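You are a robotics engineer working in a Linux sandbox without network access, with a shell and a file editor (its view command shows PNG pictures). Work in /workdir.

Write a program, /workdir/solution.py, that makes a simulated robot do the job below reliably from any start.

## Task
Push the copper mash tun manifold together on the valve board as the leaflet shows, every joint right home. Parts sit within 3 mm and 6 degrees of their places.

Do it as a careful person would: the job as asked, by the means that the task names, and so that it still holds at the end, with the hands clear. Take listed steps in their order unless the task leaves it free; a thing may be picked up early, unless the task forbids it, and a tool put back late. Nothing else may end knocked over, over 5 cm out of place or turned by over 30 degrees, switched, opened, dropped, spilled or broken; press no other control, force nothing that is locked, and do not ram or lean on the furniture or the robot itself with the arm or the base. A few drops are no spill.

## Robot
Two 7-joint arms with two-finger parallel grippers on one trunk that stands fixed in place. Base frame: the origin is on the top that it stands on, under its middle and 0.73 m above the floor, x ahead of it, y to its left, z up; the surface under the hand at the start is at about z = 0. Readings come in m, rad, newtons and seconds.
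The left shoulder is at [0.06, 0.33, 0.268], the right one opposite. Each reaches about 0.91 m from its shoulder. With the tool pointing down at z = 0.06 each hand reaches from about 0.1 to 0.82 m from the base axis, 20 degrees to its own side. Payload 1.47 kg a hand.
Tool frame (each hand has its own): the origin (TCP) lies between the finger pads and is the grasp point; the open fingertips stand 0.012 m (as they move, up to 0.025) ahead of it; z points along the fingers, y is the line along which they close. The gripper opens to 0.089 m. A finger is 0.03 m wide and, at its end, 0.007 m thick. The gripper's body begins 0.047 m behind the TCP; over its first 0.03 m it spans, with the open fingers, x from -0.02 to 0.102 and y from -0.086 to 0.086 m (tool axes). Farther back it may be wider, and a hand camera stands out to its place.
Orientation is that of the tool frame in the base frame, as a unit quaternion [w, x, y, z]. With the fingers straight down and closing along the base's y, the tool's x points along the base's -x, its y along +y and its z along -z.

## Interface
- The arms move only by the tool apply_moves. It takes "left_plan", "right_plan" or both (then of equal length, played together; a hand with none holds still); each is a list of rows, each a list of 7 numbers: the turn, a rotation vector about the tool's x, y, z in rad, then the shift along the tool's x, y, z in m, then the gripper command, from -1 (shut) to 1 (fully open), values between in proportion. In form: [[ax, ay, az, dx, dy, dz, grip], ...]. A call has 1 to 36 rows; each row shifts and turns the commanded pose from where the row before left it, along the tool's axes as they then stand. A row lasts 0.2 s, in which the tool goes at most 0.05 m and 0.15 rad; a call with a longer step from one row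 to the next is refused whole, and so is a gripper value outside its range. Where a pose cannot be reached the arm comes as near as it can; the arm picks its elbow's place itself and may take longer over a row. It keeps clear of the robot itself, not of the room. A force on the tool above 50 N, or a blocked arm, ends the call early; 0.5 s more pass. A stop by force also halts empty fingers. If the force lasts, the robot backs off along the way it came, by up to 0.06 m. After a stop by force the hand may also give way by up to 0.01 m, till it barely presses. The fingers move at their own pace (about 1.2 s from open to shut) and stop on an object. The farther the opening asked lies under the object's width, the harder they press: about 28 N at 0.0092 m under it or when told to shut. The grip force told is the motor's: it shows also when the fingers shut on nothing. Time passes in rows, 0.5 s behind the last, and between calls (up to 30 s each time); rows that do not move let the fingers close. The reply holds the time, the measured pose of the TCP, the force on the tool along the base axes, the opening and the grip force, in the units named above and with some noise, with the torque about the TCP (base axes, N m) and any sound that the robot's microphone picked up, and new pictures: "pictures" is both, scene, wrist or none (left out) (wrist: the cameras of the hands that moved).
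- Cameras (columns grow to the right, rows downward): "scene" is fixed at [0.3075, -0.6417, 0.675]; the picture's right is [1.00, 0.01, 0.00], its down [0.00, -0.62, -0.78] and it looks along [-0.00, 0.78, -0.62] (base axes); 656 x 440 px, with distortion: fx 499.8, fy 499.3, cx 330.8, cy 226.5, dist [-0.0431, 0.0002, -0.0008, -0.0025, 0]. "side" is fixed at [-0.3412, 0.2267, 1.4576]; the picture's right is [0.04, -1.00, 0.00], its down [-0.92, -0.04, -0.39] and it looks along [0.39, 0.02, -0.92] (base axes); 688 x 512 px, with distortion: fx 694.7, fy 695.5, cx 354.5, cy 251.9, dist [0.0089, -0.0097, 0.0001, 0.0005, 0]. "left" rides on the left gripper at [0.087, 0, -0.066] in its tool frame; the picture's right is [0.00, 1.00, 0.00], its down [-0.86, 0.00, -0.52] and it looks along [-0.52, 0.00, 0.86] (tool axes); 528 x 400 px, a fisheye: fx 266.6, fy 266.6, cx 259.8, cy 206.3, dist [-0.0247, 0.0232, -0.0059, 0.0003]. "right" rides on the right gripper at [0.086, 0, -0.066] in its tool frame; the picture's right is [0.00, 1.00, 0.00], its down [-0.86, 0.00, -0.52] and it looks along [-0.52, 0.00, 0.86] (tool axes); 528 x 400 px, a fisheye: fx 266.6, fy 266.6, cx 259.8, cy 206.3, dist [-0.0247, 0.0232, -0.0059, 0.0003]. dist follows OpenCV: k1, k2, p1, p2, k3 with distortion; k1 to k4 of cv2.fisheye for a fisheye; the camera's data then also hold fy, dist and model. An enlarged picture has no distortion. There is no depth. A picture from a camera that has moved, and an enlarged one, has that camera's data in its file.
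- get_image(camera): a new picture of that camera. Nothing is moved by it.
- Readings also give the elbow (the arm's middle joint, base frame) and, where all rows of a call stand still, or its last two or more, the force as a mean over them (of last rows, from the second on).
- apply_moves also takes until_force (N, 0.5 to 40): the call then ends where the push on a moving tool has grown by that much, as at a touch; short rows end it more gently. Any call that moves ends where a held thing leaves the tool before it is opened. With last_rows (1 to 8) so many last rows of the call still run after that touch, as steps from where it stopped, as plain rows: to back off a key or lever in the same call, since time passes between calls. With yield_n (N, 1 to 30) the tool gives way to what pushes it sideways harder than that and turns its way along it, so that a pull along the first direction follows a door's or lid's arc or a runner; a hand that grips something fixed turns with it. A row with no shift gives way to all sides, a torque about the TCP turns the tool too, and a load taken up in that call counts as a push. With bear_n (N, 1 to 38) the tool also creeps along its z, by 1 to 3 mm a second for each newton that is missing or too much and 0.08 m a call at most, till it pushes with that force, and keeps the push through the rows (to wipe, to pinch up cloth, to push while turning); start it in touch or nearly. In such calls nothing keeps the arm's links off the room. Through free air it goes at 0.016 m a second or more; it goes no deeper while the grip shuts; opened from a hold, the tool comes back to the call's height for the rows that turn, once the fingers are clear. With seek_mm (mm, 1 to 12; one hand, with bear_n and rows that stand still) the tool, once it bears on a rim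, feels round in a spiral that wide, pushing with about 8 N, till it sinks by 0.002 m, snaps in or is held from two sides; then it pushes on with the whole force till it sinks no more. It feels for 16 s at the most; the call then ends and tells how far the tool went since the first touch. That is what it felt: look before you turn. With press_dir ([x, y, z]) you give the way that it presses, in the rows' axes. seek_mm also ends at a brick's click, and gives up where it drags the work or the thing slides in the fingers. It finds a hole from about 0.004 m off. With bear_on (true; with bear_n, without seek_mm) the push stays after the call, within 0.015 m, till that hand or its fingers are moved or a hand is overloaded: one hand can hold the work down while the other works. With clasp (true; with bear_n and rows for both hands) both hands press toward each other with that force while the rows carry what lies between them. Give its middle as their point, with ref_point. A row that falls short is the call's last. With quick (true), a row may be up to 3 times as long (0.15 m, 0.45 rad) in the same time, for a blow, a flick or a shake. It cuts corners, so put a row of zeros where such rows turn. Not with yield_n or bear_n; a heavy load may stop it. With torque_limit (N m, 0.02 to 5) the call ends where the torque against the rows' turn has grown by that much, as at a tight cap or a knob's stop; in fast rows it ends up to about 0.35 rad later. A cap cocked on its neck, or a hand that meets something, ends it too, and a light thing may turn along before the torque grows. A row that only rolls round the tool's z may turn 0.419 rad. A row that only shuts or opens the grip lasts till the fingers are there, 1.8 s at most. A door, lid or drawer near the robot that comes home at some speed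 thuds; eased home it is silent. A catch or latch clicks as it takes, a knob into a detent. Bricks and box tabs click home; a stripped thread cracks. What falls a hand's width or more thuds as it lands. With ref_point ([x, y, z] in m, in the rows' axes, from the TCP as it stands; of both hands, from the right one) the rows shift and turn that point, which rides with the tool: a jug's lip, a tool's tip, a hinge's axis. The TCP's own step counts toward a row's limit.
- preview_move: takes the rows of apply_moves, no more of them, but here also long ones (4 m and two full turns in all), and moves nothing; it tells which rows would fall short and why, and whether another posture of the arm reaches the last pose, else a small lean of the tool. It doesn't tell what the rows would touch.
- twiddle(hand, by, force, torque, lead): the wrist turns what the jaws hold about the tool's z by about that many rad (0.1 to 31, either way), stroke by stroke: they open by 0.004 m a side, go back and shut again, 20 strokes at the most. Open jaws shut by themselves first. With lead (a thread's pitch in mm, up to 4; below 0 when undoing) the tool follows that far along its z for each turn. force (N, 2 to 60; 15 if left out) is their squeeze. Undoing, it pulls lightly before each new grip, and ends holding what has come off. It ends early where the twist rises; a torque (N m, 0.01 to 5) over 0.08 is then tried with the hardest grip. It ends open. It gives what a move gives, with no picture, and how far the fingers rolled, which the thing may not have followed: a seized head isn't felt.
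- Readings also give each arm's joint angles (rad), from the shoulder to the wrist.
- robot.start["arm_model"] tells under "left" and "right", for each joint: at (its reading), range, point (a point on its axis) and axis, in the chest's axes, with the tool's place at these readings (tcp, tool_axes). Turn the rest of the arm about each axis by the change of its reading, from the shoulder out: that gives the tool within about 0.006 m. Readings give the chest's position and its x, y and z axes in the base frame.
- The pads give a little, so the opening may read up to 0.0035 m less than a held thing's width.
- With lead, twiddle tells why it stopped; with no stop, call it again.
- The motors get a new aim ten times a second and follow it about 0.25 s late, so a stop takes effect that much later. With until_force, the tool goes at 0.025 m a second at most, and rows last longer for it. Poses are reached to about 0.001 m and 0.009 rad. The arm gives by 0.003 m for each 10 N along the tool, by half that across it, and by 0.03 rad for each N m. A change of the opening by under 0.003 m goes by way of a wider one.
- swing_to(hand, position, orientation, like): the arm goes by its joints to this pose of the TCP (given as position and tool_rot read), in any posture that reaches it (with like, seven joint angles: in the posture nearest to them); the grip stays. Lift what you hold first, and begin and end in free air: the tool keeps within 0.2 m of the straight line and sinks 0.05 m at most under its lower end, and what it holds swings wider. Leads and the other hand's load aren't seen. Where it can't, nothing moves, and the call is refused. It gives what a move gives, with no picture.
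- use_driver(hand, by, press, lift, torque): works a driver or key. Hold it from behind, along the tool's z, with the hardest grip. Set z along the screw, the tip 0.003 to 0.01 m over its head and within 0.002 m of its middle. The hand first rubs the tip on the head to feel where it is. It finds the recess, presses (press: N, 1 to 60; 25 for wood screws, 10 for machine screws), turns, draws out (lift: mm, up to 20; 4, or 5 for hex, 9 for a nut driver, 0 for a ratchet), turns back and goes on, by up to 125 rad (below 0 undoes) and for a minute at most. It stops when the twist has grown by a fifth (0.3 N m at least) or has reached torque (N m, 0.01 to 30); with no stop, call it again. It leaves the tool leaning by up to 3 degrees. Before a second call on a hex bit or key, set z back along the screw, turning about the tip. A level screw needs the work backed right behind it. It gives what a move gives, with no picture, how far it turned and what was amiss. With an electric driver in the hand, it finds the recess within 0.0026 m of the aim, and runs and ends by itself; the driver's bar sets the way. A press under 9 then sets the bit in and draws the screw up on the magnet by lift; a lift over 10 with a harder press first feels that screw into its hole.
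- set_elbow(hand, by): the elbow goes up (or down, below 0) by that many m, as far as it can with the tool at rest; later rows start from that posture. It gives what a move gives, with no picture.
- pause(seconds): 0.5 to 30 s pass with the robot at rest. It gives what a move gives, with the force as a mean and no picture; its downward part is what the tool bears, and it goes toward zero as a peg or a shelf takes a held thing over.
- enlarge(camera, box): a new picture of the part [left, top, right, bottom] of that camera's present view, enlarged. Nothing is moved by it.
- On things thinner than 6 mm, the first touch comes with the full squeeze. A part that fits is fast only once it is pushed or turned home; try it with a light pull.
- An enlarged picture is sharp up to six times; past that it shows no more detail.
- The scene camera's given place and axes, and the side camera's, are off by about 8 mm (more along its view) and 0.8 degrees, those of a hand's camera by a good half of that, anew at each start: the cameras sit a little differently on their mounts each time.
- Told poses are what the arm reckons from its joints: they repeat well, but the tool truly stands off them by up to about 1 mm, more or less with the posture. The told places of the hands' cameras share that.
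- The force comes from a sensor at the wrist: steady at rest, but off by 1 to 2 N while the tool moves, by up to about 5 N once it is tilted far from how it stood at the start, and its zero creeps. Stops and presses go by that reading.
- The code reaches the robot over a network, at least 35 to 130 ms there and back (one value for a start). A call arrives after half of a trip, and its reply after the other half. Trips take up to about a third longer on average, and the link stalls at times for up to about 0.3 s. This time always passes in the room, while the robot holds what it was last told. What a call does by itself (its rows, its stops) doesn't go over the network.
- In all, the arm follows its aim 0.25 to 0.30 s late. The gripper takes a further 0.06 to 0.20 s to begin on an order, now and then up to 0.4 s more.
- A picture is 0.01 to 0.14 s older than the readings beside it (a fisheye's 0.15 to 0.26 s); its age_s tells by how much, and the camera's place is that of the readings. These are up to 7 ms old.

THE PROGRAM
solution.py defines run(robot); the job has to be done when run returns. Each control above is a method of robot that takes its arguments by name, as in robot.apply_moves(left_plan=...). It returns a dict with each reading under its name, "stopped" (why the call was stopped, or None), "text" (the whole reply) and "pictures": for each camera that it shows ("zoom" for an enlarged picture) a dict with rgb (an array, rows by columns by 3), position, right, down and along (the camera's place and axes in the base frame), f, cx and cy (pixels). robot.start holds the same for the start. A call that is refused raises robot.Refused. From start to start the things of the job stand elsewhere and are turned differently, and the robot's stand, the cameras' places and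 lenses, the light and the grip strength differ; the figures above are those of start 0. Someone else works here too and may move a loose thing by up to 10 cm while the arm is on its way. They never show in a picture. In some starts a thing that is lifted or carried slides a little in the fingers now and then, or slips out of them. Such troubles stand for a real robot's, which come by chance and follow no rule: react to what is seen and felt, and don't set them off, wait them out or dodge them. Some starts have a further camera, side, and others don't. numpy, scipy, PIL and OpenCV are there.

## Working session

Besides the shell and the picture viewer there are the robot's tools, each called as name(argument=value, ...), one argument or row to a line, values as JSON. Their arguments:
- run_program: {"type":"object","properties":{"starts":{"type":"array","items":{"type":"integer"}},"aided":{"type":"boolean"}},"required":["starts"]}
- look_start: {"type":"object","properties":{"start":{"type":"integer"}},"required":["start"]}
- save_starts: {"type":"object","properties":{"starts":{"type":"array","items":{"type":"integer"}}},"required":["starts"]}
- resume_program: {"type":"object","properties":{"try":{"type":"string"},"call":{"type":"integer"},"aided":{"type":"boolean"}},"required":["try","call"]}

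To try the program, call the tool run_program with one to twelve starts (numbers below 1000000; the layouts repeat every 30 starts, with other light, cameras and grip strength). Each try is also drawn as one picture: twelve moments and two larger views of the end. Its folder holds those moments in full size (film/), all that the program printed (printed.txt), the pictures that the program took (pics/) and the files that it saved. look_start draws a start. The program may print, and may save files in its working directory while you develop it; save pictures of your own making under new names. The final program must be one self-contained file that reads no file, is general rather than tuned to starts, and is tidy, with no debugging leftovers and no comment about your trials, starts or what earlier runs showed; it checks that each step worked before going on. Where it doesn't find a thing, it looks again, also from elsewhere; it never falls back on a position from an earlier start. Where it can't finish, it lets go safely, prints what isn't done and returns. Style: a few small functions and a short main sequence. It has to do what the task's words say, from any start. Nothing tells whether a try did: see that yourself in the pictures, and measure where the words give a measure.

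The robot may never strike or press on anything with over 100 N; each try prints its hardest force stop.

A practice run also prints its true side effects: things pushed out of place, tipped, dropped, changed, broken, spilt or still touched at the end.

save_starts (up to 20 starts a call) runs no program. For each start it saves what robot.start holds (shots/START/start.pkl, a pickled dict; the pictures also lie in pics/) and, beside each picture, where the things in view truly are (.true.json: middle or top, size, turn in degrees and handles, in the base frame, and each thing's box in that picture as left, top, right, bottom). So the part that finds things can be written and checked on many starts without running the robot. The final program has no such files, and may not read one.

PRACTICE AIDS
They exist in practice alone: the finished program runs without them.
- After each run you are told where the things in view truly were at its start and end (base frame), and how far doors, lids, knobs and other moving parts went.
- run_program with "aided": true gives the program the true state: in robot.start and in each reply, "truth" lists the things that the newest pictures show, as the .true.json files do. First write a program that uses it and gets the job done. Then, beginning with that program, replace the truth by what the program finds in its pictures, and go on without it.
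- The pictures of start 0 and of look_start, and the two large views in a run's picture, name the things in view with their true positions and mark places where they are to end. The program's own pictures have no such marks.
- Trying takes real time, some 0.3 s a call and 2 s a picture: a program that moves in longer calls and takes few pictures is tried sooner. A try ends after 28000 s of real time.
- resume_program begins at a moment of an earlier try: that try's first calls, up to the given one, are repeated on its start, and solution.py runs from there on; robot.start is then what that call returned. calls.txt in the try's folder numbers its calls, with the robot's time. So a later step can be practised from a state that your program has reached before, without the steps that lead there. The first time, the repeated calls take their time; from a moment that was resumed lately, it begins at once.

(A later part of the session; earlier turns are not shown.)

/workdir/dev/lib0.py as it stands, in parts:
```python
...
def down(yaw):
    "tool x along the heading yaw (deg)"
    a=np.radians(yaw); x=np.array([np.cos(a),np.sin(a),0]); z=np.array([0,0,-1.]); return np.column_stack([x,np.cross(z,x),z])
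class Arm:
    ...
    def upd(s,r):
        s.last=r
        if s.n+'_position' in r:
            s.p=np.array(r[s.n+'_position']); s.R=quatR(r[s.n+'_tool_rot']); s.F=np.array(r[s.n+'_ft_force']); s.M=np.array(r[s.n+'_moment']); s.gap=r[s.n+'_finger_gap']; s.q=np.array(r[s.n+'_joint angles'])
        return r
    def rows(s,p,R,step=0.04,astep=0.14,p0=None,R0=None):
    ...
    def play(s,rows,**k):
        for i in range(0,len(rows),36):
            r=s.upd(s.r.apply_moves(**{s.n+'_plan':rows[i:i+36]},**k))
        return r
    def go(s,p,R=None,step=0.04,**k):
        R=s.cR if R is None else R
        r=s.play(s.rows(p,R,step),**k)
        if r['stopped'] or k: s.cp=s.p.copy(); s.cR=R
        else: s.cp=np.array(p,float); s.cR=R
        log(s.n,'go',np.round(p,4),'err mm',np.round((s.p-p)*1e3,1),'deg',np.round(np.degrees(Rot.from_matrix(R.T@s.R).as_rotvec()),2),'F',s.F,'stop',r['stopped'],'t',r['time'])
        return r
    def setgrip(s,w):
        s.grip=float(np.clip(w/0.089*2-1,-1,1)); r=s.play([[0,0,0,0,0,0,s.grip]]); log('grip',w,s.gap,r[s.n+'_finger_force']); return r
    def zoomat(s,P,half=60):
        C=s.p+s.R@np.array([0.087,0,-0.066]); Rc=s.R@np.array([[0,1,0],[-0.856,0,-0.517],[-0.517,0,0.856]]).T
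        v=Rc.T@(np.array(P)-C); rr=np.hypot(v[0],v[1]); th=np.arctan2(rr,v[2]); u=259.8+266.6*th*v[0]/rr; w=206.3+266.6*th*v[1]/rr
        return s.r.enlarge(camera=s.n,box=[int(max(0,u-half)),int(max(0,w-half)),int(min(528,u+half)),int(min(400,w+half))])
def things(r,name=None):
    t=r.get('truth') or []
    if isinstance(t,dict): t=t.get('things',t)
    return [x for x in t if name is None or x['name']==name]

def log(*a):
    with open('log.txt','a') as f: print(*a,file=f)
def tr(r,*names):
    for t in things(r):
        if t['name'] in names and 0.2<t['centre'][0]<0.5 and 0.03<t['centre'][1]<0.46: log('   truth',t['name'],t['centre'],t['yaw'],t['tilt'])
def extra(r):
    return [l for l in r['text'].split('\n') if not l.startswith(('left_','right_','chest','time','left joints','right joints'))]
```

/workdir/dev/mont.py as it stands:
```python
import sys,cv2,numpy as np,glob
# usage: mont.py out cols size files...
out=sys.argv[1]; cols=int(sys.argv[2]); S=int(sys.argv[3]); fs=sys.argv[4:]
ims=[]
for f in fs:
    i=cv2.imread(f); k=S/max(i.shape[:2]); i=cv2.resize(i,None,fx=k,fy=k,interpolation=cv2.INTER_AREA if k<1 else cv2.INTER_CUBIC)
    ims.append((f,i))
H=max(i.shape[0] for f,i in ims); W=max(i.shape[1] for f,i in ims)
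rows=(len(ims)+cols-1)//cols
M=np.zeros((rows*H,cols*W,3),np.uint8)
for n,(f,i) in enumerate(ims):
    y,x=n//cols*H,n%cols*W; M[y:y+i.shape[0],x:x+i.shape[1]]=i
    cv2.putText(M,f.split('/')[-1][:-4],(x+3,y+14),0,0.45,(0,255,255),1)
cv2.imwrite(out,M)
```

```bash
cd /workdir; sed -i 's/0.03<t\[.centre.\]\[1\]<0.46/YR[0]<t["centre"][1]<YR[1]/' dev/lib0.py; cat > dev/e6.py <<'EOF'
YR=(-0.17,0.25)
def run(robot):
    L=Arm(robot,'left'); R=Arm(robot,'right')
    L.setgrip(0); L.go([0.426,0.27,0.2],down(90)); L.go([0.426,0.265,0.03]); L.go([0.426,0.2565,0.03],step=0.002)
    R.go([0.45,-0.256,0.2],down(120));R.go([0.52,-0.256,0.12],down(59)); R.setgrip(0.06)
    R.go([0.52,-0.256,0.027],down(59)); R.setgrip(0)
    R.go([0.52,-0.256,0.12]); R.go([0.417,-0.1,0.12],down(-15))
    R.go([0.417,0.065,0.10],down(-90)); 
    R.go([0.417,0.065,0.05],down(-90)); 
    r=R.go([0.417,0.065,0.03],step=0.001,until_force=3); log('touch',R.p)
    z=R.p[2]+0.0005
    R.go([0.417,0.08,z]); R.go([0.417,0.098,z],step=0.002)
    for y in np.arange(0.099,0.125,0.0015):
        r=R.go([0.417,y,z],step=0.001); log('   M',R.M,extra(r),r['left_ft_force'])
        if np.linalg.norm(R.F)>34: break
    r=R.zoomat([0.426,0.11,0.03],70); tr(r,'valve board','copper tee')
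    for y in np.arange(y,0.088,-0.004):
        r=R.go([0.417,y,z],step=0.001); log('   M',R.M,extra(r),r['left_ft_force'])
    r=R.zoomat([0.426,0.11,0.03],70); tr(r,'valve board','copper tee')
EOF
cat dev/lib0.py dev/e6.py > solution.py
cat > dev/sh.sh <<'EOF'
d=$(ls -d /workdir/runs/* | tail -1); sed 's/stop None//; s/deg \[[^]]*\]//; s/  */ /g' $d/log.txt | cut -c1-${1:-200} | tr '\n' '~' | sed 's/~ M/ M/g' | tr '~' '\n'
EOF
```

```text
(no output)
```

run_program(
  starts=[4],
  aided=true,
)

```text
start 4: the program ran to its end; ended at 64 s after 46 calls; force stops 0; side effects: manifold tee2 is still touched; picture: runs/008_start4/film.png
truly, at the start (base frame, m): valve board middle [0.346, 0.045, 0.028], turned -90.0 degrees; drilled pipe middle [0.348, 0.58, 0.011], turned 147.0 degrees; stop end middle [0.194, 0.299, 0.014], turned 34.0 degrees; drilled pipe middle [0.388, 0.405, 0.02], turned -90.0 degrees; stop end middle [0.459, 0.565, 0.014], turned -43.0 degrees; drilled pipe middle [0.388, 0.353, 0.02], turned -90.0 degrees; stop end middle [0.281, 0.279, 0.023], turned -178.0 degrees; drilled pipe middle [0.198, 0.438, 0.011], turned -5.0 degrees; stop end middle [0.265, 0.562, 0.014], turned 140.0 degrees; copper tee middle [0.117, -0.158, 0.014], turned -171.0 degrees; short pipe middle [0.19, -0.136, 0.011], turned -128.0 degrees; copper tee middle [0.435, -0.363, 0.023], turned -41.0 degrees; short pipe middle [0.469, -0.188, 0.02], turned -8.0 degrees; copper tee middle [0.52, -0.256, 0.014], turned 59.0 degrees; short pipe middle [0.294, -0.403, 0.016], turned -75.0 degrees; copper elbow middle [0.23, -0.416, 0.014], turned 41.0 degrees
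truly, at the end (base frame, m): valve board middle [0.35, 0.063, 0.028], turned -88.0 degrees; drilled pipe middle [0.348, 0.58, 0.011], turned 147.0 degrees; stop end middle [0.194, 0.299, 0.014], turned 34.0 degrees; drilled pipe middle [0.388, 0.405, 0.02], turned -90.0 degrees; stop end middle [0.459, 0.565, 0.014], turned -43.0 degrees; drilled pipe middle [0.388, 0.353, 0.02], turned -90.0 degrees; stop end middle [0.281, 0.279, 0.023], turned -178.0 degrees; drilled pipe middle [0.198, 0.438, 0.011], turned -5.0 degrees; stop end middle [0.265, 0.562, 0.014], turned 140.0 degrees; copper tee middle [0.117, -0.158, 0.014], turned -171.0 degrees; short pipe middle [0.19, -0.136, 0.011], turned -128.0 degrees; copper tee middle [0.435, -0.363, 0.023], turned -41.0 degrees; short pipe middle [0.469, -0.188, 0.02], turned -8.0 degrees; copper tee middle [0.417, 0.088, 0.031], turned -90.0 degrees; short pipe middle [0.294, -0.403, 0.016], turned -75.0 degrees; copper elbow middle [0.23, -0.416, 0.014], turned 41.0 degrees
```

```bash
cd /workdir; bash dev/sh.sh | tail -n +13
```

```text
right go [0.417 0.065 0.05 ] err mm [ 0. 0.3 -0.2] F [ 0.1 -0.1 0.2] t 24.7
right go [0.417 0.065 0.03 ] err mm [ 0. -0.3 13.4] F [0.1 0.1 0.6] stop stopped in row 9 (right hand): the force on the tool changed by as much as was asked; the commanded pose now lies on the row's 
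touch [0.417 0.0647 0.0434]
right go [0.417 0.08 0.0439] err mm [0. 0. 0.1] F [-0.1 0.2 -0.7] t 27.8
right go [0.417 0.098 0.0439] err mm [-0.5 -0.4 -0.1] F [ 0.7 0. -1.2] t 30.2
right go [0.417 0.099 0.0439] err mm [-0.2 0. -0.4] F [ 0. 0.4 -0.3] t 31.2 M [-0.05 0. 0. ] [] [-0.1, -0.1, 0.1]
right go [0.417 0.1005 0.0439] err mm [-0.6 0.4 -0.4] F [ 0.3 0.2 -0.4] t 32.2 M [-0.03 0.03 -0.01] [] [0.0, -0.1, 0.2]
right go [0.417 0.102 0.0439] err mm [-0.4 -0. -0.3] F [ 0.5 -1.4 -0.2] t 33.2 M [-0.01 0.01 -0.03] [] [-0.1, -0.1, 0.1]
right go [0.417 0.1035 0.0439] err mm [-0.6 -1.4 -0.4] F [ 0.2 -3.5 0.8] t 34.2 M [ 0. 0.01 -0.05] [] [-0.1, 0.0, 0.1]
right go [0.417 0.105 0.0439] err mm [-0.6 -2.9 -0.4] F [-0.8 -6.8 1.1] t 35.2 M [ 0. 0.02 -0.06] [] [0.2, 0.0, 0.1]
right go [0.417 0.1065 0.0439] err mm [-0.2 -3.8 -0.3] F [-1.2 -7.5 1.6] t 36.2 M [ 0.01 0.05 -0.03] [] [0.0, 0.0, 0.2]
right go [0.417 0.108 0.0439] err mm [ 0.1 -3.5 -0.5] F [-1.5 -8.5 2.8] t 37.2 M [0.01 0. 0. ] [] [-0.1, 0.0, 0.2]
right go [0.417 0.1095 0.0439] err mm [ 0.1 -3. -0.5] F [-1.2 -8.5 2.5] t 38.3 M [0.01 0.05 0.02] [] [0.0, 0.1, 0.2]
right go [0.417 0.111 0.0439] err mm [ 0.3 -3.1 -0.5] F [-0.9 -7.7 1.2] t 39.3 M [0.02 0.02 0.01] [] [0.0, 0.1, 0.1]
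right go [0.417 0.1125 0.0439] err mm [ 0.4 -2.5 -0.4] F [-0.3 -7.1 0.8] t 40.3 M [ 0.01 -0.03 0.01] [] [0.0, 0.1, 0.2]
right go [0.417 0.114 0.0439] err mm [ 0.5 -3. -0.6] F [-0.9 -7.1 1.5] t 41.3 M [-0.04 0.01 0.01] [] [0.0, 0.0, 0.3]
right go [0.417 0.1155 0.0439] err mm [ 0.6 -2.8 -0.6] F [-0.1 -7.2 1.4] t 42.3 M [-0.09 -0.04 0. ] [] [0.0, 0.0, 0.2]
right go [0.417 0.117 0.0439] err mm [ 0.6 -2.4 -0.3] F [-0.2 -7.5 1.4] t 43.3 M [-0.03 -0.04 -0.01] [] [0.0, 0.0, 0.2]
right go [0.417 0.1185 0.0439] err mm [ 0.7 -2.5 -0.4] F [-0.5 -7.3 1.3] t 44.3 M [-0.07 -0.03 0.01] [] [0.2, 0.1, 0.0]
right go [0.417 0.12 0.0439] err mm [ 0.8 -2.1 -0.6] F [-0.7 -7.3 0.8] t 45.3 M [-0.02 -0.06 0.02] [] [0.0, 0.0, 0.1]
right go [0.417 0.1215 0.0439] err mm [ 0.5 -2.1 -0.3] F [ 0.1 -6.7 1. ] t 46.3 M [-0.03 -0.03 0. ] [] [0.1, 0.0, 0.1]
right go [0.417 0.123 0.0439] err mm [ 0.5 -2.3 -0.5] F [-0.2 -6.6 1.1] t 47.3 M [-0.03 -0.02 0.02] [] [0.1, -0.1, 0.0]
right go [0.417 0.1245 0.0439] err mm [ 0.6 -1.8 -0.5] F [ 0. -6.6 1.1] t 48.3 M [-0.06 -0.01 -0.01] [] [0.0, 0.0, 0.1]
 truth valve board [0.35, 0.063, 0.028] -88.0 0
 truth copper tee [0.418, 0.121, 0.031] -90.0 0
right go [0.417 0.1245 0.0439] err mm [ 0.6 -1.8 -0.6] F [ 0.1 -6.5 0.9] t 49.2 M [-0.07 -0.01 -0.01] [] [0.1, 0.0, 0.0]
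right go [0.417 0.1205 0.0439] err mm [ 0.5 1.9 -0.5] F [ 2.9 1.3 -3.2] t 50.8 M [ 0. -0.04 -0.03] [] [-0.1, 0.0, 0.0]
right go [0.417 0.1165 0.0439] err mm [ 0. 2.2 -0.5] F [ 2.2 1.2 -2. ] t 52.4 M [-0.05 0.01 -0.03] [] [0.0, 0.1, 0.0]
right go [0.417 0.1125 0.0439] err mm [ 0.2 1.3 -0.4] F [ 2.6 1.2 -2. ] t 54.0 M [-0.01 -0.01 -0.05] [] [0.0, 0.0, -0.1]
right go [0.417 0.1085 0.0439] err mm [ 0.3 2. -0.3] F [ 2.6 1.2 -2. ] t 55.6 M [-0.01 -0.02 -0.06] [] [-0.1, 0.1, 0.1]
right go [0.417 0.1045 0.0439] err mm [-0.5 2.1 -0.3] F [-0.4 0.1 -0.5] t 57.2 M [-0.01 -0.06 -0.01] [] [-0.1, 0.0, 0.0]
right go [0.417 0.1005 0.0439] err mm [-0.5 2.3 -0.1] F [ 0. 0.1 -0.3] t 58.8 M [ 0. -0.01 -0.01] [] [-0.1, 0.1, 0.1]
right go [0.417 0.0965 0.0439] err mm [ 0.2 1.6 -0.7] F [0.1 0.2 0.1] t 60.4 M [-0.04 0.04 0. ] [] [-0.1, 0.1, 0.1]
right go [0.417 0.0925 0.0439] err mm [0.3 1.7 0. ] F [ 0.1 0.1 -0.2] t 62.0 M [-0.02 0.01 0. ] [] [-0.1, 0.1, 0.1]
right go [0.417 0.0885 0.0439] err mm [-0.7 1.1 -0.4] F [ 0.2 0.3 -0.2] t 63.6 M [-0.04 0.03 0. ] [] [-0.1, 0.1, 0.1]
 truth valve board [0.35, 0.063, 0.028] -88.0 0
 truth copper tee [0.417, 0.088, 0.031] -90.0 0
```

```bash
cd /workdir; bash dev/sh.sh 330 | head -5; python3 dev/mont.py /tmp/a.png 2 600 runs/008_start4/film/0[18]*.png
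```

```text
grip 0 0.0 22.8
left go [0.426 0.27 0.2 ] err mm [ -9.8 -20.9 24.5] F [-0.1 -0.2 0. ] t 5.7
left go [0.426 0.265 0.03 ] err mm [-10.6 -16.8 191.6] F [-0.1 0.1 0.2] t 6.5
left go [0.426 0.2565 0.03 ] err mm [ -8.8 -16.2 191.1] F [-0.3 0.2 0.1] t 8.2
right go [ 0.45 -0.256 0.2 ] err mm [-0.4 -0.1 -0.7] F [0.5 0.2 0.3] t 10.5
```

View /tmp/a.png

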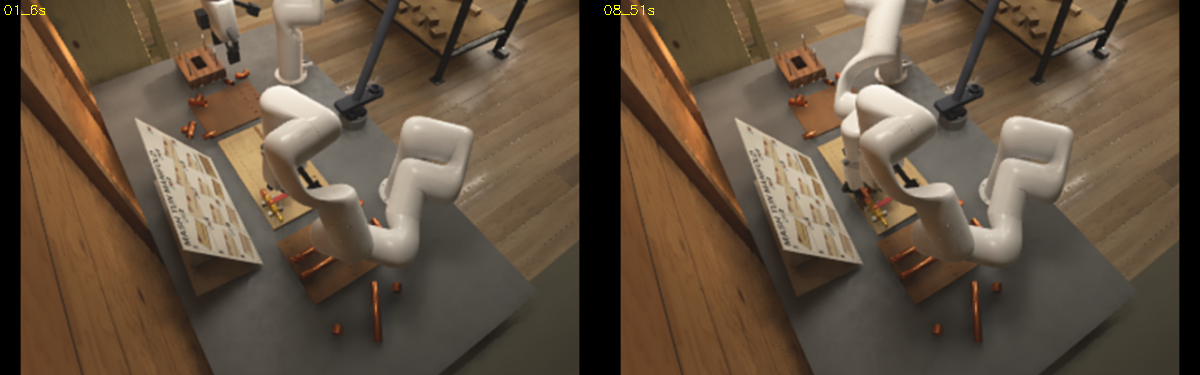

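```bash
cd /workdir; sed -i 's/L.go(\[0.426,0.27,0.2\],down(90)); L.go(\[0.426,0.265,0.03\]); L.go(\[0.426,0.2565,0.03\],step=0.002)/L.go([0.426,0.255,0.2],down(180)); L.go([0.426,0.255,0.042]); L.go([0.426,0.2485,0.042],step=0.002)/; s/np.arange(0.099,0.125,0.0015)/np.arange(0.099,0.135,0.002)/; s/np.arange(y,0.088,-0.004)/np.arange(y,0.088,-0.005)/' dev/e6.py; cat dev/lib0.py dev/e6.py > solution.py
```

```text
(no output)
```

run_program(
  starts=[4],
  aided=true,
)

```text
start 4: the program ran to its end; ended at 67 s after 46 calls; force stops 0; side effects: manifold tee2 is still touched; picture: runs/009_start4/film.png
truly, at the start (base frame, m): valve board middle [0.346, 0.045, 0.028], turned -90.0 degrees; drilled pipe middle [0.348, 0.58, 0.011], turned 147.0 degrees; stop end middle [0.194, 0.299, 0.014], turned 34.0 degrees; drilled pipe middle [0.388, 0.405, 0.02], turned -90.0 degrees; stop end middle [0.459, 0.565, 0.014], turned -43.0 degrees; drilled pipe middle [0.388, 0.353, 0.02], turned -90.0 degrees; stop end middle [0.281, 0.279, 0.023], turned -178.0 degrees; drilled pipe middle [0.198, 0.438, 0.011], turned -5.0 degrees; stop end middle [0.265, 0.562, 0.014], turned 140.0 degrees; copper tee middle [0.117, -0.158, 0.014], turned -171.0 degrees; short pipe middle [0.19, -0.136, 0.011], turned -128.0 degrees; copper tee middle [0.435, -0.363, 0.023], turned -41.0 degrees; short pipe middle [0.469, -0.188, 0.02], turned -8.0 degrees; copper tee middle [0.52, -0.256, 0.014], turned 59.0 degrees; short pipe middle [0.294, -0.403, 0.016], turned -75.0 degrees; copper elbow middle [0.23, -0.416, 0.014], turned 41.0 degrees
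truly, at the end (base frame, m): valve board middle [0.344, 0.027, 0.029], turned -92.0 degrees; drilled pipe middle [0.348, 0.58, 0.011], turned 147.0 degrees; stop end middle [0.194, 0.299, 0.014], turned 34.0 degrees; drilled pipe middle [0.388, 0.405, 0.02], turned -90.0 degrees; stop end middle [0.459, 0.565, 0.014], turned -43.0 degrees; drilled pipe middle [0.388, 0.353, 0.02], turned -90.0 degrees; stop end middle [0.281, 0.279, 0.023], turned -178.0 degrees; drilled pipe middle [0.198, 0.438, 0.011], turned -5.0 degrees; stop end middle [0.265, 0.562, 0.014], turned 140.0 degrees; copper tee middle [0.117, -0.158, 0.014], turned -171.0 degrees; short pipe middle [0.19, -0.136, 0.011], turned -128.0 degrees; copper tee middle [0.435, -0.363, 0.023], turned -41.0 degrees; short pipe middle [0.469, -0.188, 0.02], turned -8.0 degrees; copper tee middle [0.419, 0.077, 0.032], turned -89.0 degrees; short pipe middle [0.294, -0.403, 0.016], turned -75.0 degrees; copper elbow middle [0.23, -0.416, 0.014], turned 41.0 degrees
```

```bash
cd /workdir; bash dev/sh.sh | sed -n '2,4p;17,100p'
```

```text
left go [0.426 0.255 0.2 ] err mm [-0.1 0.6 0. ] F [-0.2 0.3 0.2] t 3.8
left go [0.426 0.255 0.042] err mm [-0.4 0.3 0.2] F [ 0. -0.2 0.2] t 5.3
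left go [0.426 0.2485 0.042 ] err mm [0.3 1. 0.1] F [0.7 2.5 0.3] t 6.7
right go [0.417 0.098 0.0438] err mm [-0.1 -0.6 -0.5] F [-1.3 -0.5 -0.5] t 28.6
right go [0.417 0.099 0.0438] err mm [ 0. -1. -0.4] F [-1.8 -0.8 -1.8] t 29.6 M [-0.05 0.08 0.03] [] [-0.2, 0.1, 0.2]
right go [0.417 0.101 0.0438] err mm [-0.1 -0.3 -0.1] F [-2.2 -0.9 -2. ] t 30.9 M [-0.06 0.04 0.03] [] [-0.1, 0.1, 0.1]
right go [0.417 0.103 0.0438] err mm [-0.2 -1.6 -0.1] F [-3.3 -2.9 0.2] t 32.1 M [-0.01 0.05 0.01] [] [-0.2, 0.0, 0.0]
right go [0.417 0.105 0.0438] err mm [ 0. -3.4 -0.2] F [-5.1 -7. 2.2] t 33.3 M [-0.01 0.04 0.02] [] [-0.1, 0.3, 0.1]
right go [0.417 0.107 0.0438] err mm [ 0.3 -4.7 -0.5] F [ -4.9 -10.2 3. ] t 34.5 M [0. 0.02 0.03] [] [0.2, 2.5, 0.5]
right go [0.417 0.109 0.0438] err mm [ 0.7 -6.1 -0.5] F [ -4.7 -12.3 2.8] t 35.7 M [-0.03 0.05 0.03] [] [0.1, 4.2, 1.4]
right go [0.417 0.111 0.0438] err mm [ 1.4 -6.7 -0.5] F [ -4.7 -13.5 2.8] t 36.9 M [-0.08 0.02 0.04] [] [0.5, 6.1, 1.0]
right go [0.417 0.113 0.0438] err mm [ 1.5 -8.1 -0.6] F [ -4.6 -15.4 3.9] t 38.1 M [-0.13 0.04 0.05] [] [0.6, 7.2, 1.3]
right go [0.417 0.115 0.0438] err mm [ 2. -9.3 -0.8] F [ -5.2 -17.8 4.7] t 39.3 M [-0.12 0.02 0.08] [] [0.8, 8.2, 1.2]
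right go [0.417 0.117 0.0438] err mm [ 2.3 -10.3 -0.7] F [ -5.7 -19.6 5.5] t 40.5 M [-0.24 0.04 0.09] [] [0.7, 9.2, 1.6]
right go [0.417 0.119 0.0438] err mm [ 2.4 -10.8 -1. ] F [ -6.4 -20.6 6. ] t 41.7 M [-0.29 0.1 0.09] [] [1.3, 10.6, 1.3]
right go [0.417 0.121 0.0438] err mm [ 2.3 -9.9 -1.5] F [ -4.2 -18.1 3.2] t 42.9 M [-0.3 0.11 0.06] [] [1.3, 10.6, 1.5]
right go [0.417 0.123 0.0438] err mm [ 2.7 -10.7 -1.7] F [ -4.8 -20. 3.9] t 44.1 M [-0.3 0.1 0.07] [] [1.1, 12.3, 1.6]
right go [0.417 0.125 0.0438] err mm [ 2.7 -10.2 -2.2] F [ -5.2 -19.2 3.7] t 45.3 M [-0.3 0.07 0.05] [] [1.1, 12.3, 1.5]
right go [0.417 0.127 0.0438] err mm [ 2.6 -9.7 -2.5] F [ -4.5 -17.5 3.1] t 46.5 M [-0.31 0.09 0.02] [] [1.1, 12.3, 1.6]
right go [0.417 0.129 0.0438] err mm [ 2.6 -11.3 -2.6] F [ -5.5 -21.2 3.8] t 47.7 M [-0.27 0.06 0.04] [] [0.9, 12.2, 1.7]
right go [0.417 0.131 0.0438] err mm [ 2.6 -9.9 -2.8] F [ -3.4 -17.4 1.4] t 48.9 M [-0.27 0.12 0. ] [] [0.9, 12.4, 1.7]
right go [0.417 0.133 0.0438] err mm [ 2.7 -11.7 -2.8] F [ -5.3 -21. 3.2] t 50.1 M [-0.28 0.08 -0.01] [] [0.9, 12.4, 1.6]
 truth valve board [0.35, 0.05, 0.028] -89.0 0
 truth copper tee [0.42, 0.106, 0.031] -90.0 0
right go [0.417 0.133 0.0438] err mm [ 2.7 -11.6 -2.8] F [ -5.4 -21. 3.2] t 51.0 M [-0.29 0.08 -0.01] [] [0.9, 12.4, 1.6]
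right go [0.417 0.128 0.0438] err mm [ 2.6 -6.8 -2.7] F [ -1.6 -13. -0.3] t 52.8 M [-0.29 0.09 -0.04] [] [0.8, 12.6, 1.6]
right go [0.417 0.123 0.0438] err mm [ 2.4 -2.4 -2.5] F [-0.4 -6.3 -3.2] t 54.6 M [-0.23 0.02 -0.02] [] [1.1, 11.6, 1.3]
right go [0.417 0.118 0.0438] err mm [ 1.6 -0.7 -2.5] F [ 0.9 -2.5 -5.5] t 56.4 M [-0.19 0.02 -0.05] [] [0.4, 4.9, 0.0]
right go [0.417 0.113 0.0438] err mm [ 0.6 2.5 -1.7] F [ 1.6 0. -6. ] t 58.2 M [-0.14 0.03 -0.05] [] [-0.5, 2.4, 0.3]
right go [0.417 0.108 0.0438] err mm [ 0.3 2.9 -1.6] F [ 0.6 2. -5.8] t 60.0 M [-0.02 0.04 0.01] [] [0.0, 0.0, 0.1]
right go [0.417 0.103 0.0438] err mm [ 0.9 3.1 -1.6] F [ 0.9 2.3 -5.8] t 61.8 M [-0.07 0.05 0. ] [] [-0.2, 0.1, 0.1]
right go [0.417 0.098 0.0438] err mm [ 0.7 3.2 -1.5] F [ 1.5 2.6 -5.8] t 63.6 M [-0.1 0.02 -0.02] [] [-0.2, 0.1, 0.2]
right go [0.417 0.093 0.0438] err mm [ 0.5 3.1 -1.6] F [ 1.6 2.3 -6.1] t 65.4 M [-0.04 0.04 -0.03] [] [-0.2, 0.1, 0.1]
right go [0.417 0.088 0.0438] err mm [ 0.8 3.8 -1.4] F [ 0.4 1.9 -6.1] t 67.3 M [-0.06 0.04 -0.05] [] [-0.3, 0.2, 0.1]
 truth valve board [0.344, 0.027, 0.029] -92.0 0
 truth copper tee [0.419, 0.077, 0.032] -89.0 0
```

```bash
cd /workdir; sed -n 14,19p runs/009_start4/calls.txt; cat > dev/e7.py <<'EOF'
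YR=(-0.17,0.25)
def run(robot):
    st=robot.pause(seconds=0.5)
    L=Arm(robot,'left',st); L.grip=-1; R=Arm(robot,'right',st); R.grip=-1
    R.cp=np.array([0.417,0.098,0.0438]); R.cR=down(-90)
    L.cp=np.array([0.426,0.2485,0.042]); L.cR=down(180)
    L.go([0.426,0.247,0.042])
    for F in (6,10,14,18,24):
        r=R.play([[0,0,0,0,0,0,-1]]*15,bear_n=F,press_dir=[-1,0,0]); log('PUSH',F,R.p,R.F,R.M,extra(r),r['left_ft_force'])
        r=R.zoomat([0.426,0.11,0.03],50); tr(r,'valve board','copper tee')
        R.cp=R.p.copy(); R.cR=R.R.copy()
        R.setgrip(0.055); R.cp=R.p.copy()
        r=robot.get_image(camera='right'); tr(r,'valve board','copper tee')
        t=min(things(r,'copper tee'),key=lambda t:abs(t['centre'][1]-0.1))
        P=np.array([t['centre'][0],t['centre'][1],0.0436])
        for i in range(2):
            R.cp=R.p.copy(); R.go(P,down(-90))
        R.setgrip(0); log(R.F)
        for k in range(1,4):
            R.go(R.cp+[0,-0.003,0],step=0.001)
        r=robot.get_image(camera='right'); tr(r,'valve board','copper tee')
EOF
cat dev/lib0.py dev/e7.py > solution.py
```

```text
14 25.4 s apply_moves
15 26.2 s apply_moves
16 28.6 s apply_moves
17 29.6 s apply_moves
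18 30.9 s apply_moves
19 32.1 s apply_moves
```

resume_program(
  try="009_start4",
  call=16,
  aided=true,
)

```text
start 4: the program ran to its end; ended at 95 s after 57 calls; force stops 0; side effects: manifold tee2 is still touched; manifold jig is still touched; picture: runs/010_start4/film.png
truly, at the start (base frame, m): valve board middle [0.346, 0.045, 0.028], turned -90.0 degrees; drilled pipe middle [0.348, 0.58, 0.011], turned 147.0 degrees; stop end middle [0.194, 0.299, 0.014], turned 34.0 degrees; drilled pipe middle [0.388, 0.405, 0.02], turned -90.0 degrees; stop end middle [0.459, 0.565, 0.014], turned -43.0 degrees; drilled pipe middle [0.388, 0.353, 0.02], turned -90.0 degrees; stop end middle [0.281, 0.279, 0.023], turned -178.0 degrees; drilled pipe middle [0.198, 0.438, 0.011], turned -5.0 degrees; stop end middle [0.265, 0.562, 0.014], turned 140.0 degrees; copper tee middle [0.117, -0.158, 0.014], turned -171.0 degrees; short pipe middle [0.19, -0.136, 0.011], turned -128.0 degrees; copper tee middle [0.435, -0.363, 0.023], turned -41.0 degrees; short pipe middle [0.469, -0.188, 0.02], turned -8.0 degrees; copper tee middle [0.52, -0.256, 0.014], turned 59.0 degrees; short pipe middle [0.294, -0.403, 0.016], turned -75.0 degrees; copper elbow middle [0.23, -0.416, 0.014], turned 41.0 degrees
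truly, at the end (base frame, m): valve board middle [0.351, 0.046, 0.028], turned -90.0 degrees; drilled pipe middle [0.348, 0.58, 0.011], turned 147.0 degrees; stop end middle [0.194, 0.299, 0.014], turned 34.0 degrees; drilled pipe middle [0.388, 0.405, 0.02], turned -90.0 degrees; stop end middle [0.459, 0.565, 0.014], turned -43.0 degrees; drilled pipe middle [0.388, 0.353, 0.02], turned -90.0 degrees; stop end middle [0.281, 0.279, 0.023], turned -178.0 degrees; drilled pipe middle [0.198, 0.438, 0.011], turned -5.0 degrees; stop end middle [0.265, 0.562, 0.014], turned 140.0 degrees; copper tee middle [0.117, -0.158, 0.014], turned -171.0 degrees; short pipe middle [0.19, -0.136, 0.011], turned -128.0 degrees; copper tee middle [0.435, -0.363, 0.023], turned -41.0 degrees; short pipe middle [0.469, -0.188, 0.02], turned -8.0 degrees; copper tee middle [0.422, 0.092, 0.031], turned -89.0 degrees; short pipe middle [0.294, -0.403, 0.016], turned -75.0 degrees; copper elbow middle [0.23, -0.416, 0.014], turned 41.0 degrees
```

```bash
cd /workdir; bash dev/sh.sh 400
```

```text
left go [0.426 0.247 0.042] err mm [-0.3 2.6 -0.2] F [-1. 2.9 1.2] t 30.5
PUSH 6 [0.4171 0.1015 0.0435] [-4. -5. 1.1] [-0.01 0.05 0.02] [] [-0.9, 3.0, 1.0]
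 truth valve board [0.346, 0.045, 0.028] -90.0 0
 truth copper tee [0.418, 0.1, 0.031] -90.0 0
grip 0.055 0.0548 0.1
 truth valve board [0.346, 0.045, 0.028] -90.0 0
 truth copper tee [0.418, 0.1, 0.031] -90.0 0
right go [0.418 0.1 0.0436] err mm [0.5 3.7 0.2] F [-0.1 0. 0.4] t 37.0
right go [0.418 0.1 0.0436] err mm [ 0.5 -0.1 -0.1] F [-0.1 0.3 0.5] t 37.8
grip 0 0.0443 27.5
[-2.4 0.8 0.3]
right go [0.418 0.097 0.0436] err mm [-1.1 0.2 -0.1] F [-2.6 1.4 0.5] t 41.1
right go [0.418 0.094 0.0436] err mm [-1.1 0.3 0. ] F [-2.7 1.6 0.5] t 42.5
right go [0.418 0.091 0.0436] err mm [-1.1 0.1 0.1] F [-2.9 1.4 0.2] t 43.9
 truth valve board [0.346, 0.045, 0.028] -90.0 0
 truth copper tee [0.418, 0.091, 0.031] -90.0 0
PUSH 10 [0.4171 0.1002 0.0436] [-6.7 -9.7 5.1] [0.08 0.05 0.11] [] [-0.5, 2.8, 0.8]
 truth valve board [0.346, 0.045, 0.028] -90.0 0
 truth copper tee [0.418, 0.1, 0.031] -90.0 0
grip 0.055 0.0548 0.0
 truth valve board [0.346, 0.045, 0.028] -90.0 0
 truth copper tee [0.418, 0.1, 0.031] -90.0 0
right go [0.418 0.1 0.0436] err mm [0.4 6.1 0. ] F [0.1 0.4 0.1] t 49.9
right go [0.418 0.1 0.0436] err mm [ 0.7 0. -0.1] F [-0.1 -0.1 0.2] t 50.7
grip 0 0.0443 27.8
[-2.7 -0.5 0.3]
right go [0.418 0.097 0.0436] err mm [-0.8 0.6 -0.6] F [-2.3 1.2 0.1] t 54.1
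right go [0.418 0.094 0.0436] err mm [-0.9 0. -0.6] F [-2.4 0.9 0.3] t 55.5
right go [0.418 0.091 0.0436] err mm [-0.9 -0.4 -0.5] F [-2.8 1.2 0.2] t 56.9
 truth valve board [0.346, 0.045, 0.028] -90.0 0
 truth copper tee [0.418, 0.091, 0.031] -90.0 0
PUSH 14 [0.4188 0.1022 0.0431] [ -5.8 -13.4 4.3] [-0.26 0.17 0.08] [] [1.1, 6.9, 0.4]
 truth valve board [0.348, 0.046, 0.028] -90.0 0
 truth copper tee [0.419, 0.102, 0.031] -90.0 0
grip 0.055 0.0548 0.2
 truth valve board [0.348, 0.046, 0.028] -90.0 0
 truth copper tee [0.419, 0.102, 0.031] -90.0 0
right go [0.419 0.102 0.0436] err mm [-0.7 -0.4 -0.9] F [-0.1 0.2 0.1] t 63.0
right go [0.419 0.102 0.0436] err mm [ 1.5 -0.1 0.9] F [-0.3 0.5 0.3] t 63.8
grip 0 0.0443 27.3
[-2.6 0.8 0.5]
right go [0.419 0.099 0.0436] err mm [0. 0.6 0.6] F [-2.8 1.4 0.5] t 67.0
right go [0.419 0.096 0.0436] err mm [ 0.2 -0.2 0.7] F [-2.9 1.3 0.3] t 68.4
right go [0.419 0.093 0.0436] err mm [0.2 0.1 0.7] F [-2.9 1.7 -0.1] t 69.8
 truth valve board [0.348, 0.046, 0.028] -90.0 0
 truth copper tee [0.42, 0.093, 0.031] -90.0 0
PUSH 18 [0.4202 0.1042 0.0435] [ -7.7 -17.9 6.9] [-0.2 0.17 0.06] [] [1.1, 8.0, 1.2]
 truth valve board [0.349, 0.047, 0.028] -90.0 0
 truth copper tee [0.421, 0.102, 0.031] -90.0 0
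grip 0.055 0.0548 0.1
 truth valve board [0.349, 0.046, 0.028] -90.0 0
 truth copper tee [0.42, 0.101, 0.031] -90.0 0
right go [0.42 0.101 0.0436] err mm [-0.1 -0.1 -0.6] F [0.1 0.4 0.2] t 75.6
right go [0.42 0.101 0.0436] err mm [ 0.1 0.2 -0.3] F [-0.1 0.2 0.1] t 76.4
grip 0 0.0443 27.6
[-1.8 -1.6 0.6]
right go [0.42 0.098 0.0436] err mm [-0.2 0.3 -0.4] F [-1.2 0.8 0.2] t 79.5
right go [0.42 0.095 0.0436] err mm [-0.2 0.7 -0.3] F [-1.4 0.9 0.2] t 81.0
right go [0.42 0.092 0.0436] err mm [ 0. -0.3 -0.3] F [-1.6 0.8 0.3] t 82.4
 truth valve board [0.349, 0.046, 0.028] -90.0 0
 truth copper tee [0.421, 0.092, 0.031] -90.0 0
PUSH 24 [0.4216 0.1165 0.0404] [ -5.6 -20.5 4.1] [-0.29 0.15 0.05] [] [1.4, 12.5, 1.5]
 truth valve board [0.351, 0.049, 0.028] -89.0 0
 truth copper tee [0.422, 0.105, 0.031] -90.0 0
grip 0.055 0.0548 0.1
 truth valve board [0.351, 0.046, 0.028] -90.0 0
 truth copper tee [0.422, 0.102, 0.031] -89.0 0
right go [0.422 0.102 0.0436] err mm [ 0. -0.3 -0.2] F [ 0. -0.1 0.1] t 88.3
right go [0.422 0.102 0.0436] err mm [-0.2 0.2 -0.2] F [ 0.1 -0.2 0.1] t 89.1
grip 0 0.0443 27.5
[ 0. -0.1 0.1]
right go [0.422 0.099 0.0436] err mm [-0.8 0.3 -0.4] F [-1.2 0.4 0.2] t 92.5
right go [0.422 0.096 0.0436] err mm [-0.5 -0.1 -0.6] F [-1.4 0.7 0.3] t 93.9
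right go [0.422 0.093 0.0436] err mm [-0.6 -0.2 -0.6] F [-1.3 0.8 0.4] t 95.3
 truth valve board [0.351, 0.046, 0.028] -90.0 0
 truth copper tee [0.422, 0.092, 0.031] -89.0 0
```

```bash
cd /workdir
cat > dev/kin.py <<'EOF'
def turn(v):
    return cv2.Rodrigues(np.asarray(v, float))[0]
def angles(R):
    return cv2.Rodrigues(np.ascontiguousarray(R))[0].ravel()
def pose(R=np.eye(3), p=(0, 0, 0)):
    T = np.eye(4); T[:3, :3] = R; T[:3, 3] = p
    return T
class Chain:
    def __init__(self, model, chest):
        self.at = np.array(model['at']); self.low, self.high = np.array(model['range']).T
        self.points = np.array(model['point']) + chest; self.axes = np.array(model['axis'])
        self.tool = pose(np.array(model['tool_axes']).T, np.array(model['tcp']) + chest)
        self.base = self.points[0]; self.hand = np.sign(self.axes[0, 2])
    def forward(self, q):
        R, t = np.eye(3), np.zeros(3); points, axes = np.empty((7, 3)), np.empty((7, 3))
        for i in range(7):
            points[i], axes[i] = R @ self.points[i] + t, R @ self.axes[i]
            R = R @ turn(self.axes[i] * (q[i] - self.at[i])); t = points[i] - R @ self.points[i]
        return pose(R, t) @ self.tool, points, axes
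    def solve(self, T, q, fixed=True):
        q = np.array(q, float)
        for _ in range(30):
            now, points, axes = self.forward(q)
            miss = np.r_[T[:3, 3] - now[:3, 3], 0.3 * angles(T[:3, :3] @ now[:3, :3].T)]
            if np.abs(miss).max() < 3e-4:
                return (q + np.pi) % (2 * np.pi) - np.pi
            J = np.vstack([np.cross(axes, now[:3, 3] - points).T, 0.3 * axes.T])
            if fixed: J[:, 2] = 0
            step = J.T @ np.linalg.solve(J @ J.T + 1e-4 * np.eye(6), miss)
            q += step / max(1, np.abs(step).max() / 0.5)
        return None
    def seed(self, T, swivel=0.0, flip=False):
        d = T[:3, 3] - self.base; az = np.arctan2(d[1], d[0])
        yaw = np.arctan2(T[1, 0], T[0, 0])
        return np.array([self.hand * az, 0.3, swivel, 2.1, np.pi * flip, -0.7 if flip else 0.7, self.hand * (az - yaw + np.pi * flip)])
EOF
cat > /tmp/t.py <<'EOF'
import numpy as np, cv2, pickle, time
exec(open('dev/kin.py').read()); exec(open('dev/lib0.py').read())
np.set_printoptions(precision=3,suppress=True,linewidth=150)
st=pickle.load(open('shots/0/start.pkl','rb'))
for n in ('left','right'):
    c=Chain(st['arm_model'][n],np.array(st['chest position']))
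    T,P,A=c.forward(np.zeros(7)); print(n,P-c.base,T[:3]); 
    for r in (0.11,0.15,0.2,0.25,0.3,0.5,0.65,0.7,0.72):
        T=pose(down(180),c.base*[1,1,0]+[r,0,0.03])
        t=time.time(); a=c.solve(T,c.seed(T)); b=c.solve(T,c.seed(T,0,True)); print(r,a,b,round(time.time()-t,3))
EOF
python3 /tmp/t.py
```

```text
left [[ 0.     0.     0.   ]
 [ 0.     0.     0.   ]
 [ 0.    -0.     0.293]
 [ 0.052  0.     0.293]
 [-0.025  0.     0.636]
 [-0.025  0.     0.636]
 [-0.101  0.     0.732]] [[-1.     0.    -0.    -0.041]
 [-0.    -1.     0.     0.33 ]
 [-0.     0.     1.     1.15 ]]
0.11 None [ 0.    -0.224  0.     2.982  3.141 -0.383  0.001] 0.006
0.15 [-0.    -1.011  0.    -2.903 -0.     0.771  3.141] [ 0.    -0.093  0.     2.848  3.141 -0.387  0.   ] 0.002
0.2 [-0.    -0.51   0.    -3.091 -0.     0.459  3.142] [ 0.     0.047  0.     2.677  3.141 -0.418  0.   ] 0.002
0.25 [-0.    -0.27   0.     3.023 -0.     0.388  3.142] [ 0.     0.175  0.     2.5    3.141 -0.467  0.   ] 0.001
0.3 [-0.    -0.099  0.     2.855  0.     0.386  3.142] [ 0.     0.297  0.     2.314  3.141 -0.53   0.   ] 0.001
0.5 [0.    0.415 0.    2.125 0.    0.602 3.142] [ 0.     0.856  0.     1.36   3.141 -0.926  0.   ] 0.001
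0.65 [0.    0.848 0.    1.374 0.    0.92  3.142] None 0.006
0.7 [-0.     1.077  0.     0.958  0.     1.107  3.142] None 0.006
0.72 [-0.     1.244  0.     0.651  0.     1.246 -3.142] None 0.007
right [[ 0.     0.     0.   ]
 [ 0.     0.     0.   ]
 [-0.     0.     0.293]
 [ 0.052 -0.     0.293]
 [-0.025 -0.     0.636]
 [-0.025 -0.     0.636]
 [-0.101  0.     0.733]] [[-1.     0.     0.    -0.041]
 [-0.    -1.     0.    -0.33 ]
 [ 0.     0.     1.     1.151]]
0.11 None [ 0.    -0.224  0.     2.982 -3.141 -0.384 -0.   ] 0.006
0.15 [-0.    -1.01   0.    -2.903  0.     0.771  3.141] [ 0.    -0.093  0.     2.848 -3.141 -0.387 -0.   ] 0.002
0.2 [-0.    -0.51   0.    -3.091 -0.     0.459  3.141] [ 0.     0.047  0.     2.676 -3.141 -0.418 -0.   ] 0.002
0.25 [-0.    -0.27   0.     3.023 -0.     0.388  3.142] [ 0.     0.175  0.     2.5   -3.141 -0.467 -0.   ] 0.001
0.3 [-0.    -0.099  0.     2.855 -0.     0.386  3.142] [ 0.     0.297  0.     2.314 -3.142 -0.531 -0.   ] 0.001
0.5 [-0.     0.415  0.     2.125 -0.     0.602 -3.142] [ 0.     0.855  0.     1.36  -3.142 -0.926 -0.   ] 0.001
0.65 [-0.     0.848  0.     1.374 -0.     0.92   3.142] None 0.005
0.7 [ 0.     1.077  0.     0.958 -0.     1.107  3.142] None 0.005
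0.72 [ 0.     1.244  0.     0.652 -0.     1.246  3.142] None 0.005
```

```bash
cd /workdir; cat > dev/e8.py <<'EOF'
np.set_printoptions(precision=2,suppress=True,linewidth=150)
def quat(R):
    x,y,z,w=Rot.from_matrix(R).as_quat(); return [w,x,y,z]
def run(robot):
    L=Arm(robot,'left'); L.setgrip(0.04)
    c=Chain(robot.start['arm_model']['left'],np.array(robot.start['chest position']))
    az=np.radians(105); u=np.array([np.cos(az),np.sin(az),0]); w=np.array([-u[1],u[0],0])
    for tilt in (0,20):
      for r in (0.2,0.16,0.13,0.105):
        for rel in (0,90,180,270):
            R=turn(w*np.radians(tilt))@down(105+rel); p=c.base*[1,1,0]+r*u+[0,0,0.028]; h=p-R[:,2]*0.07
            t=time.time(); t0=L.last['time']
            try:
                x=L.upd(robot.swing_to(hand='left',position=h.tolist(),orientation=quat(R)))
            except robot.Refused as e:
                log(tilt,r,rel,'REF',str(e)[:150],round(time.time()-t,1)); continue
            L.cp=h; L.cR=R; t1=time.time()
            pv=robot.preview_move(left_plan=L.rows(p,R,step=0.02))
            log(tilt,r,rel,L.q,np.round((L.p-h)*1e3),'dt',round(x['time']-t0,1),round(t1-t,1),round(time.time()-t1,1),extra(x),pv['text'][:230].replace('left hand would fall short',''))
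EOF
(echo import cv2; cat dev/lib0.py dev/kin.py dev/e8.py) > solution.py
```

```text
(no output)
```

run_program(
  starts=[0],
)

```text
start 0: the program ran to its end; ended at 67 s after 55 calls; force stops 0; side effects: none; picture: runs/011_start0/film.png
truly, at the start (base frame, m): valve board middle [0.346, 0.245, 0.028], turned -90.0 degrees; drilled pipe middle [0.402, 0.748, 0.011], turned 76.0 degrees; stop end middle [0.515, 0.548, 0.014], turned -62.0 degrees; drilled pipe middle [0.388, 0.605, 0.02], turned -90.0 degrees; stop end middle [0.133, 0.502, 0.014], turned -32.0 degrees; drilled pipe middle [0.388, 0.553, 0.02], turned -90.0 degrees; stop end middle [0.25, 0.733, 0.014], turned 50.0 degrees; drilled pipe middle [0.173, 0.55, 0.011], turned 167.0 degrees; stop end middle [0.204, 0.661, 0.014], turned 33.0 degrees; copper tee middle [0.347, 0.012, 0.023], turned -173.0 degrees; short pipe middle [0.374, -0.128, 0.02], turned 80.0 degrees; copper tee middle [0.144, -0.183, 0.014], turned 18.0 degrees; short pipe middle [0.124, 0.176, 0.011], turned 151.0 degrees; copper tee middle [0.143, 0.03, 0.014], turned -76.0 degrees; short pipe middle [0.51, -0.086, 0.011], turned -7.0 degrees; copper elbow middle [0.346, -0.208, 0.017], turned -125.0 degrees
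truly, at the end (base frame, m): valve board middle [0.346, 0.245, 0.028], turned -90.0 degrees; drilled pipe middle [0.402, 0.748, 0.011], turned 76.0 degrees; stop end middle [0.515, 0.548, 0.014], turned -62.0 degrees; drilled pipe middle [0.388, 0.605, 0.02], turned -90.0 degrees; stop end middle [0.133, 0.502, 0.014], turned -32.0 degrees; drilled pipe middle [0.388, 0.553, 0.02], turned -90.0 degrees; stop end middle [0.25, 0.733, 0.014], turned 50.0 degrees; drilled pipe middle [0.173, 0.55, 0.011], turned 167.0 degrees; stop end middle [0.204, 0.661, 0.014], turned 33.0 degrees; copper tee middle [0.347, 0.012, 0.023], turned -173.0 degrees; short pipe middle [0.374, -0.128, 0.02], turned 80.0 degrees; copper tee middle [0.144, -0.183, 0.014], turned 18.0 degrees; short pipe middle [0.124, 0.176, 0.011], turned 151.0 degrees; copper tee middle [0.143, 0.03, 0.014], turned -76.0 degrees; short pipe middle [0.51, -0.086, 0.011], turned -7.0 degrees; copper elbow middle [0.346, -0.208, 0.017], turned -125.0 degrees
```

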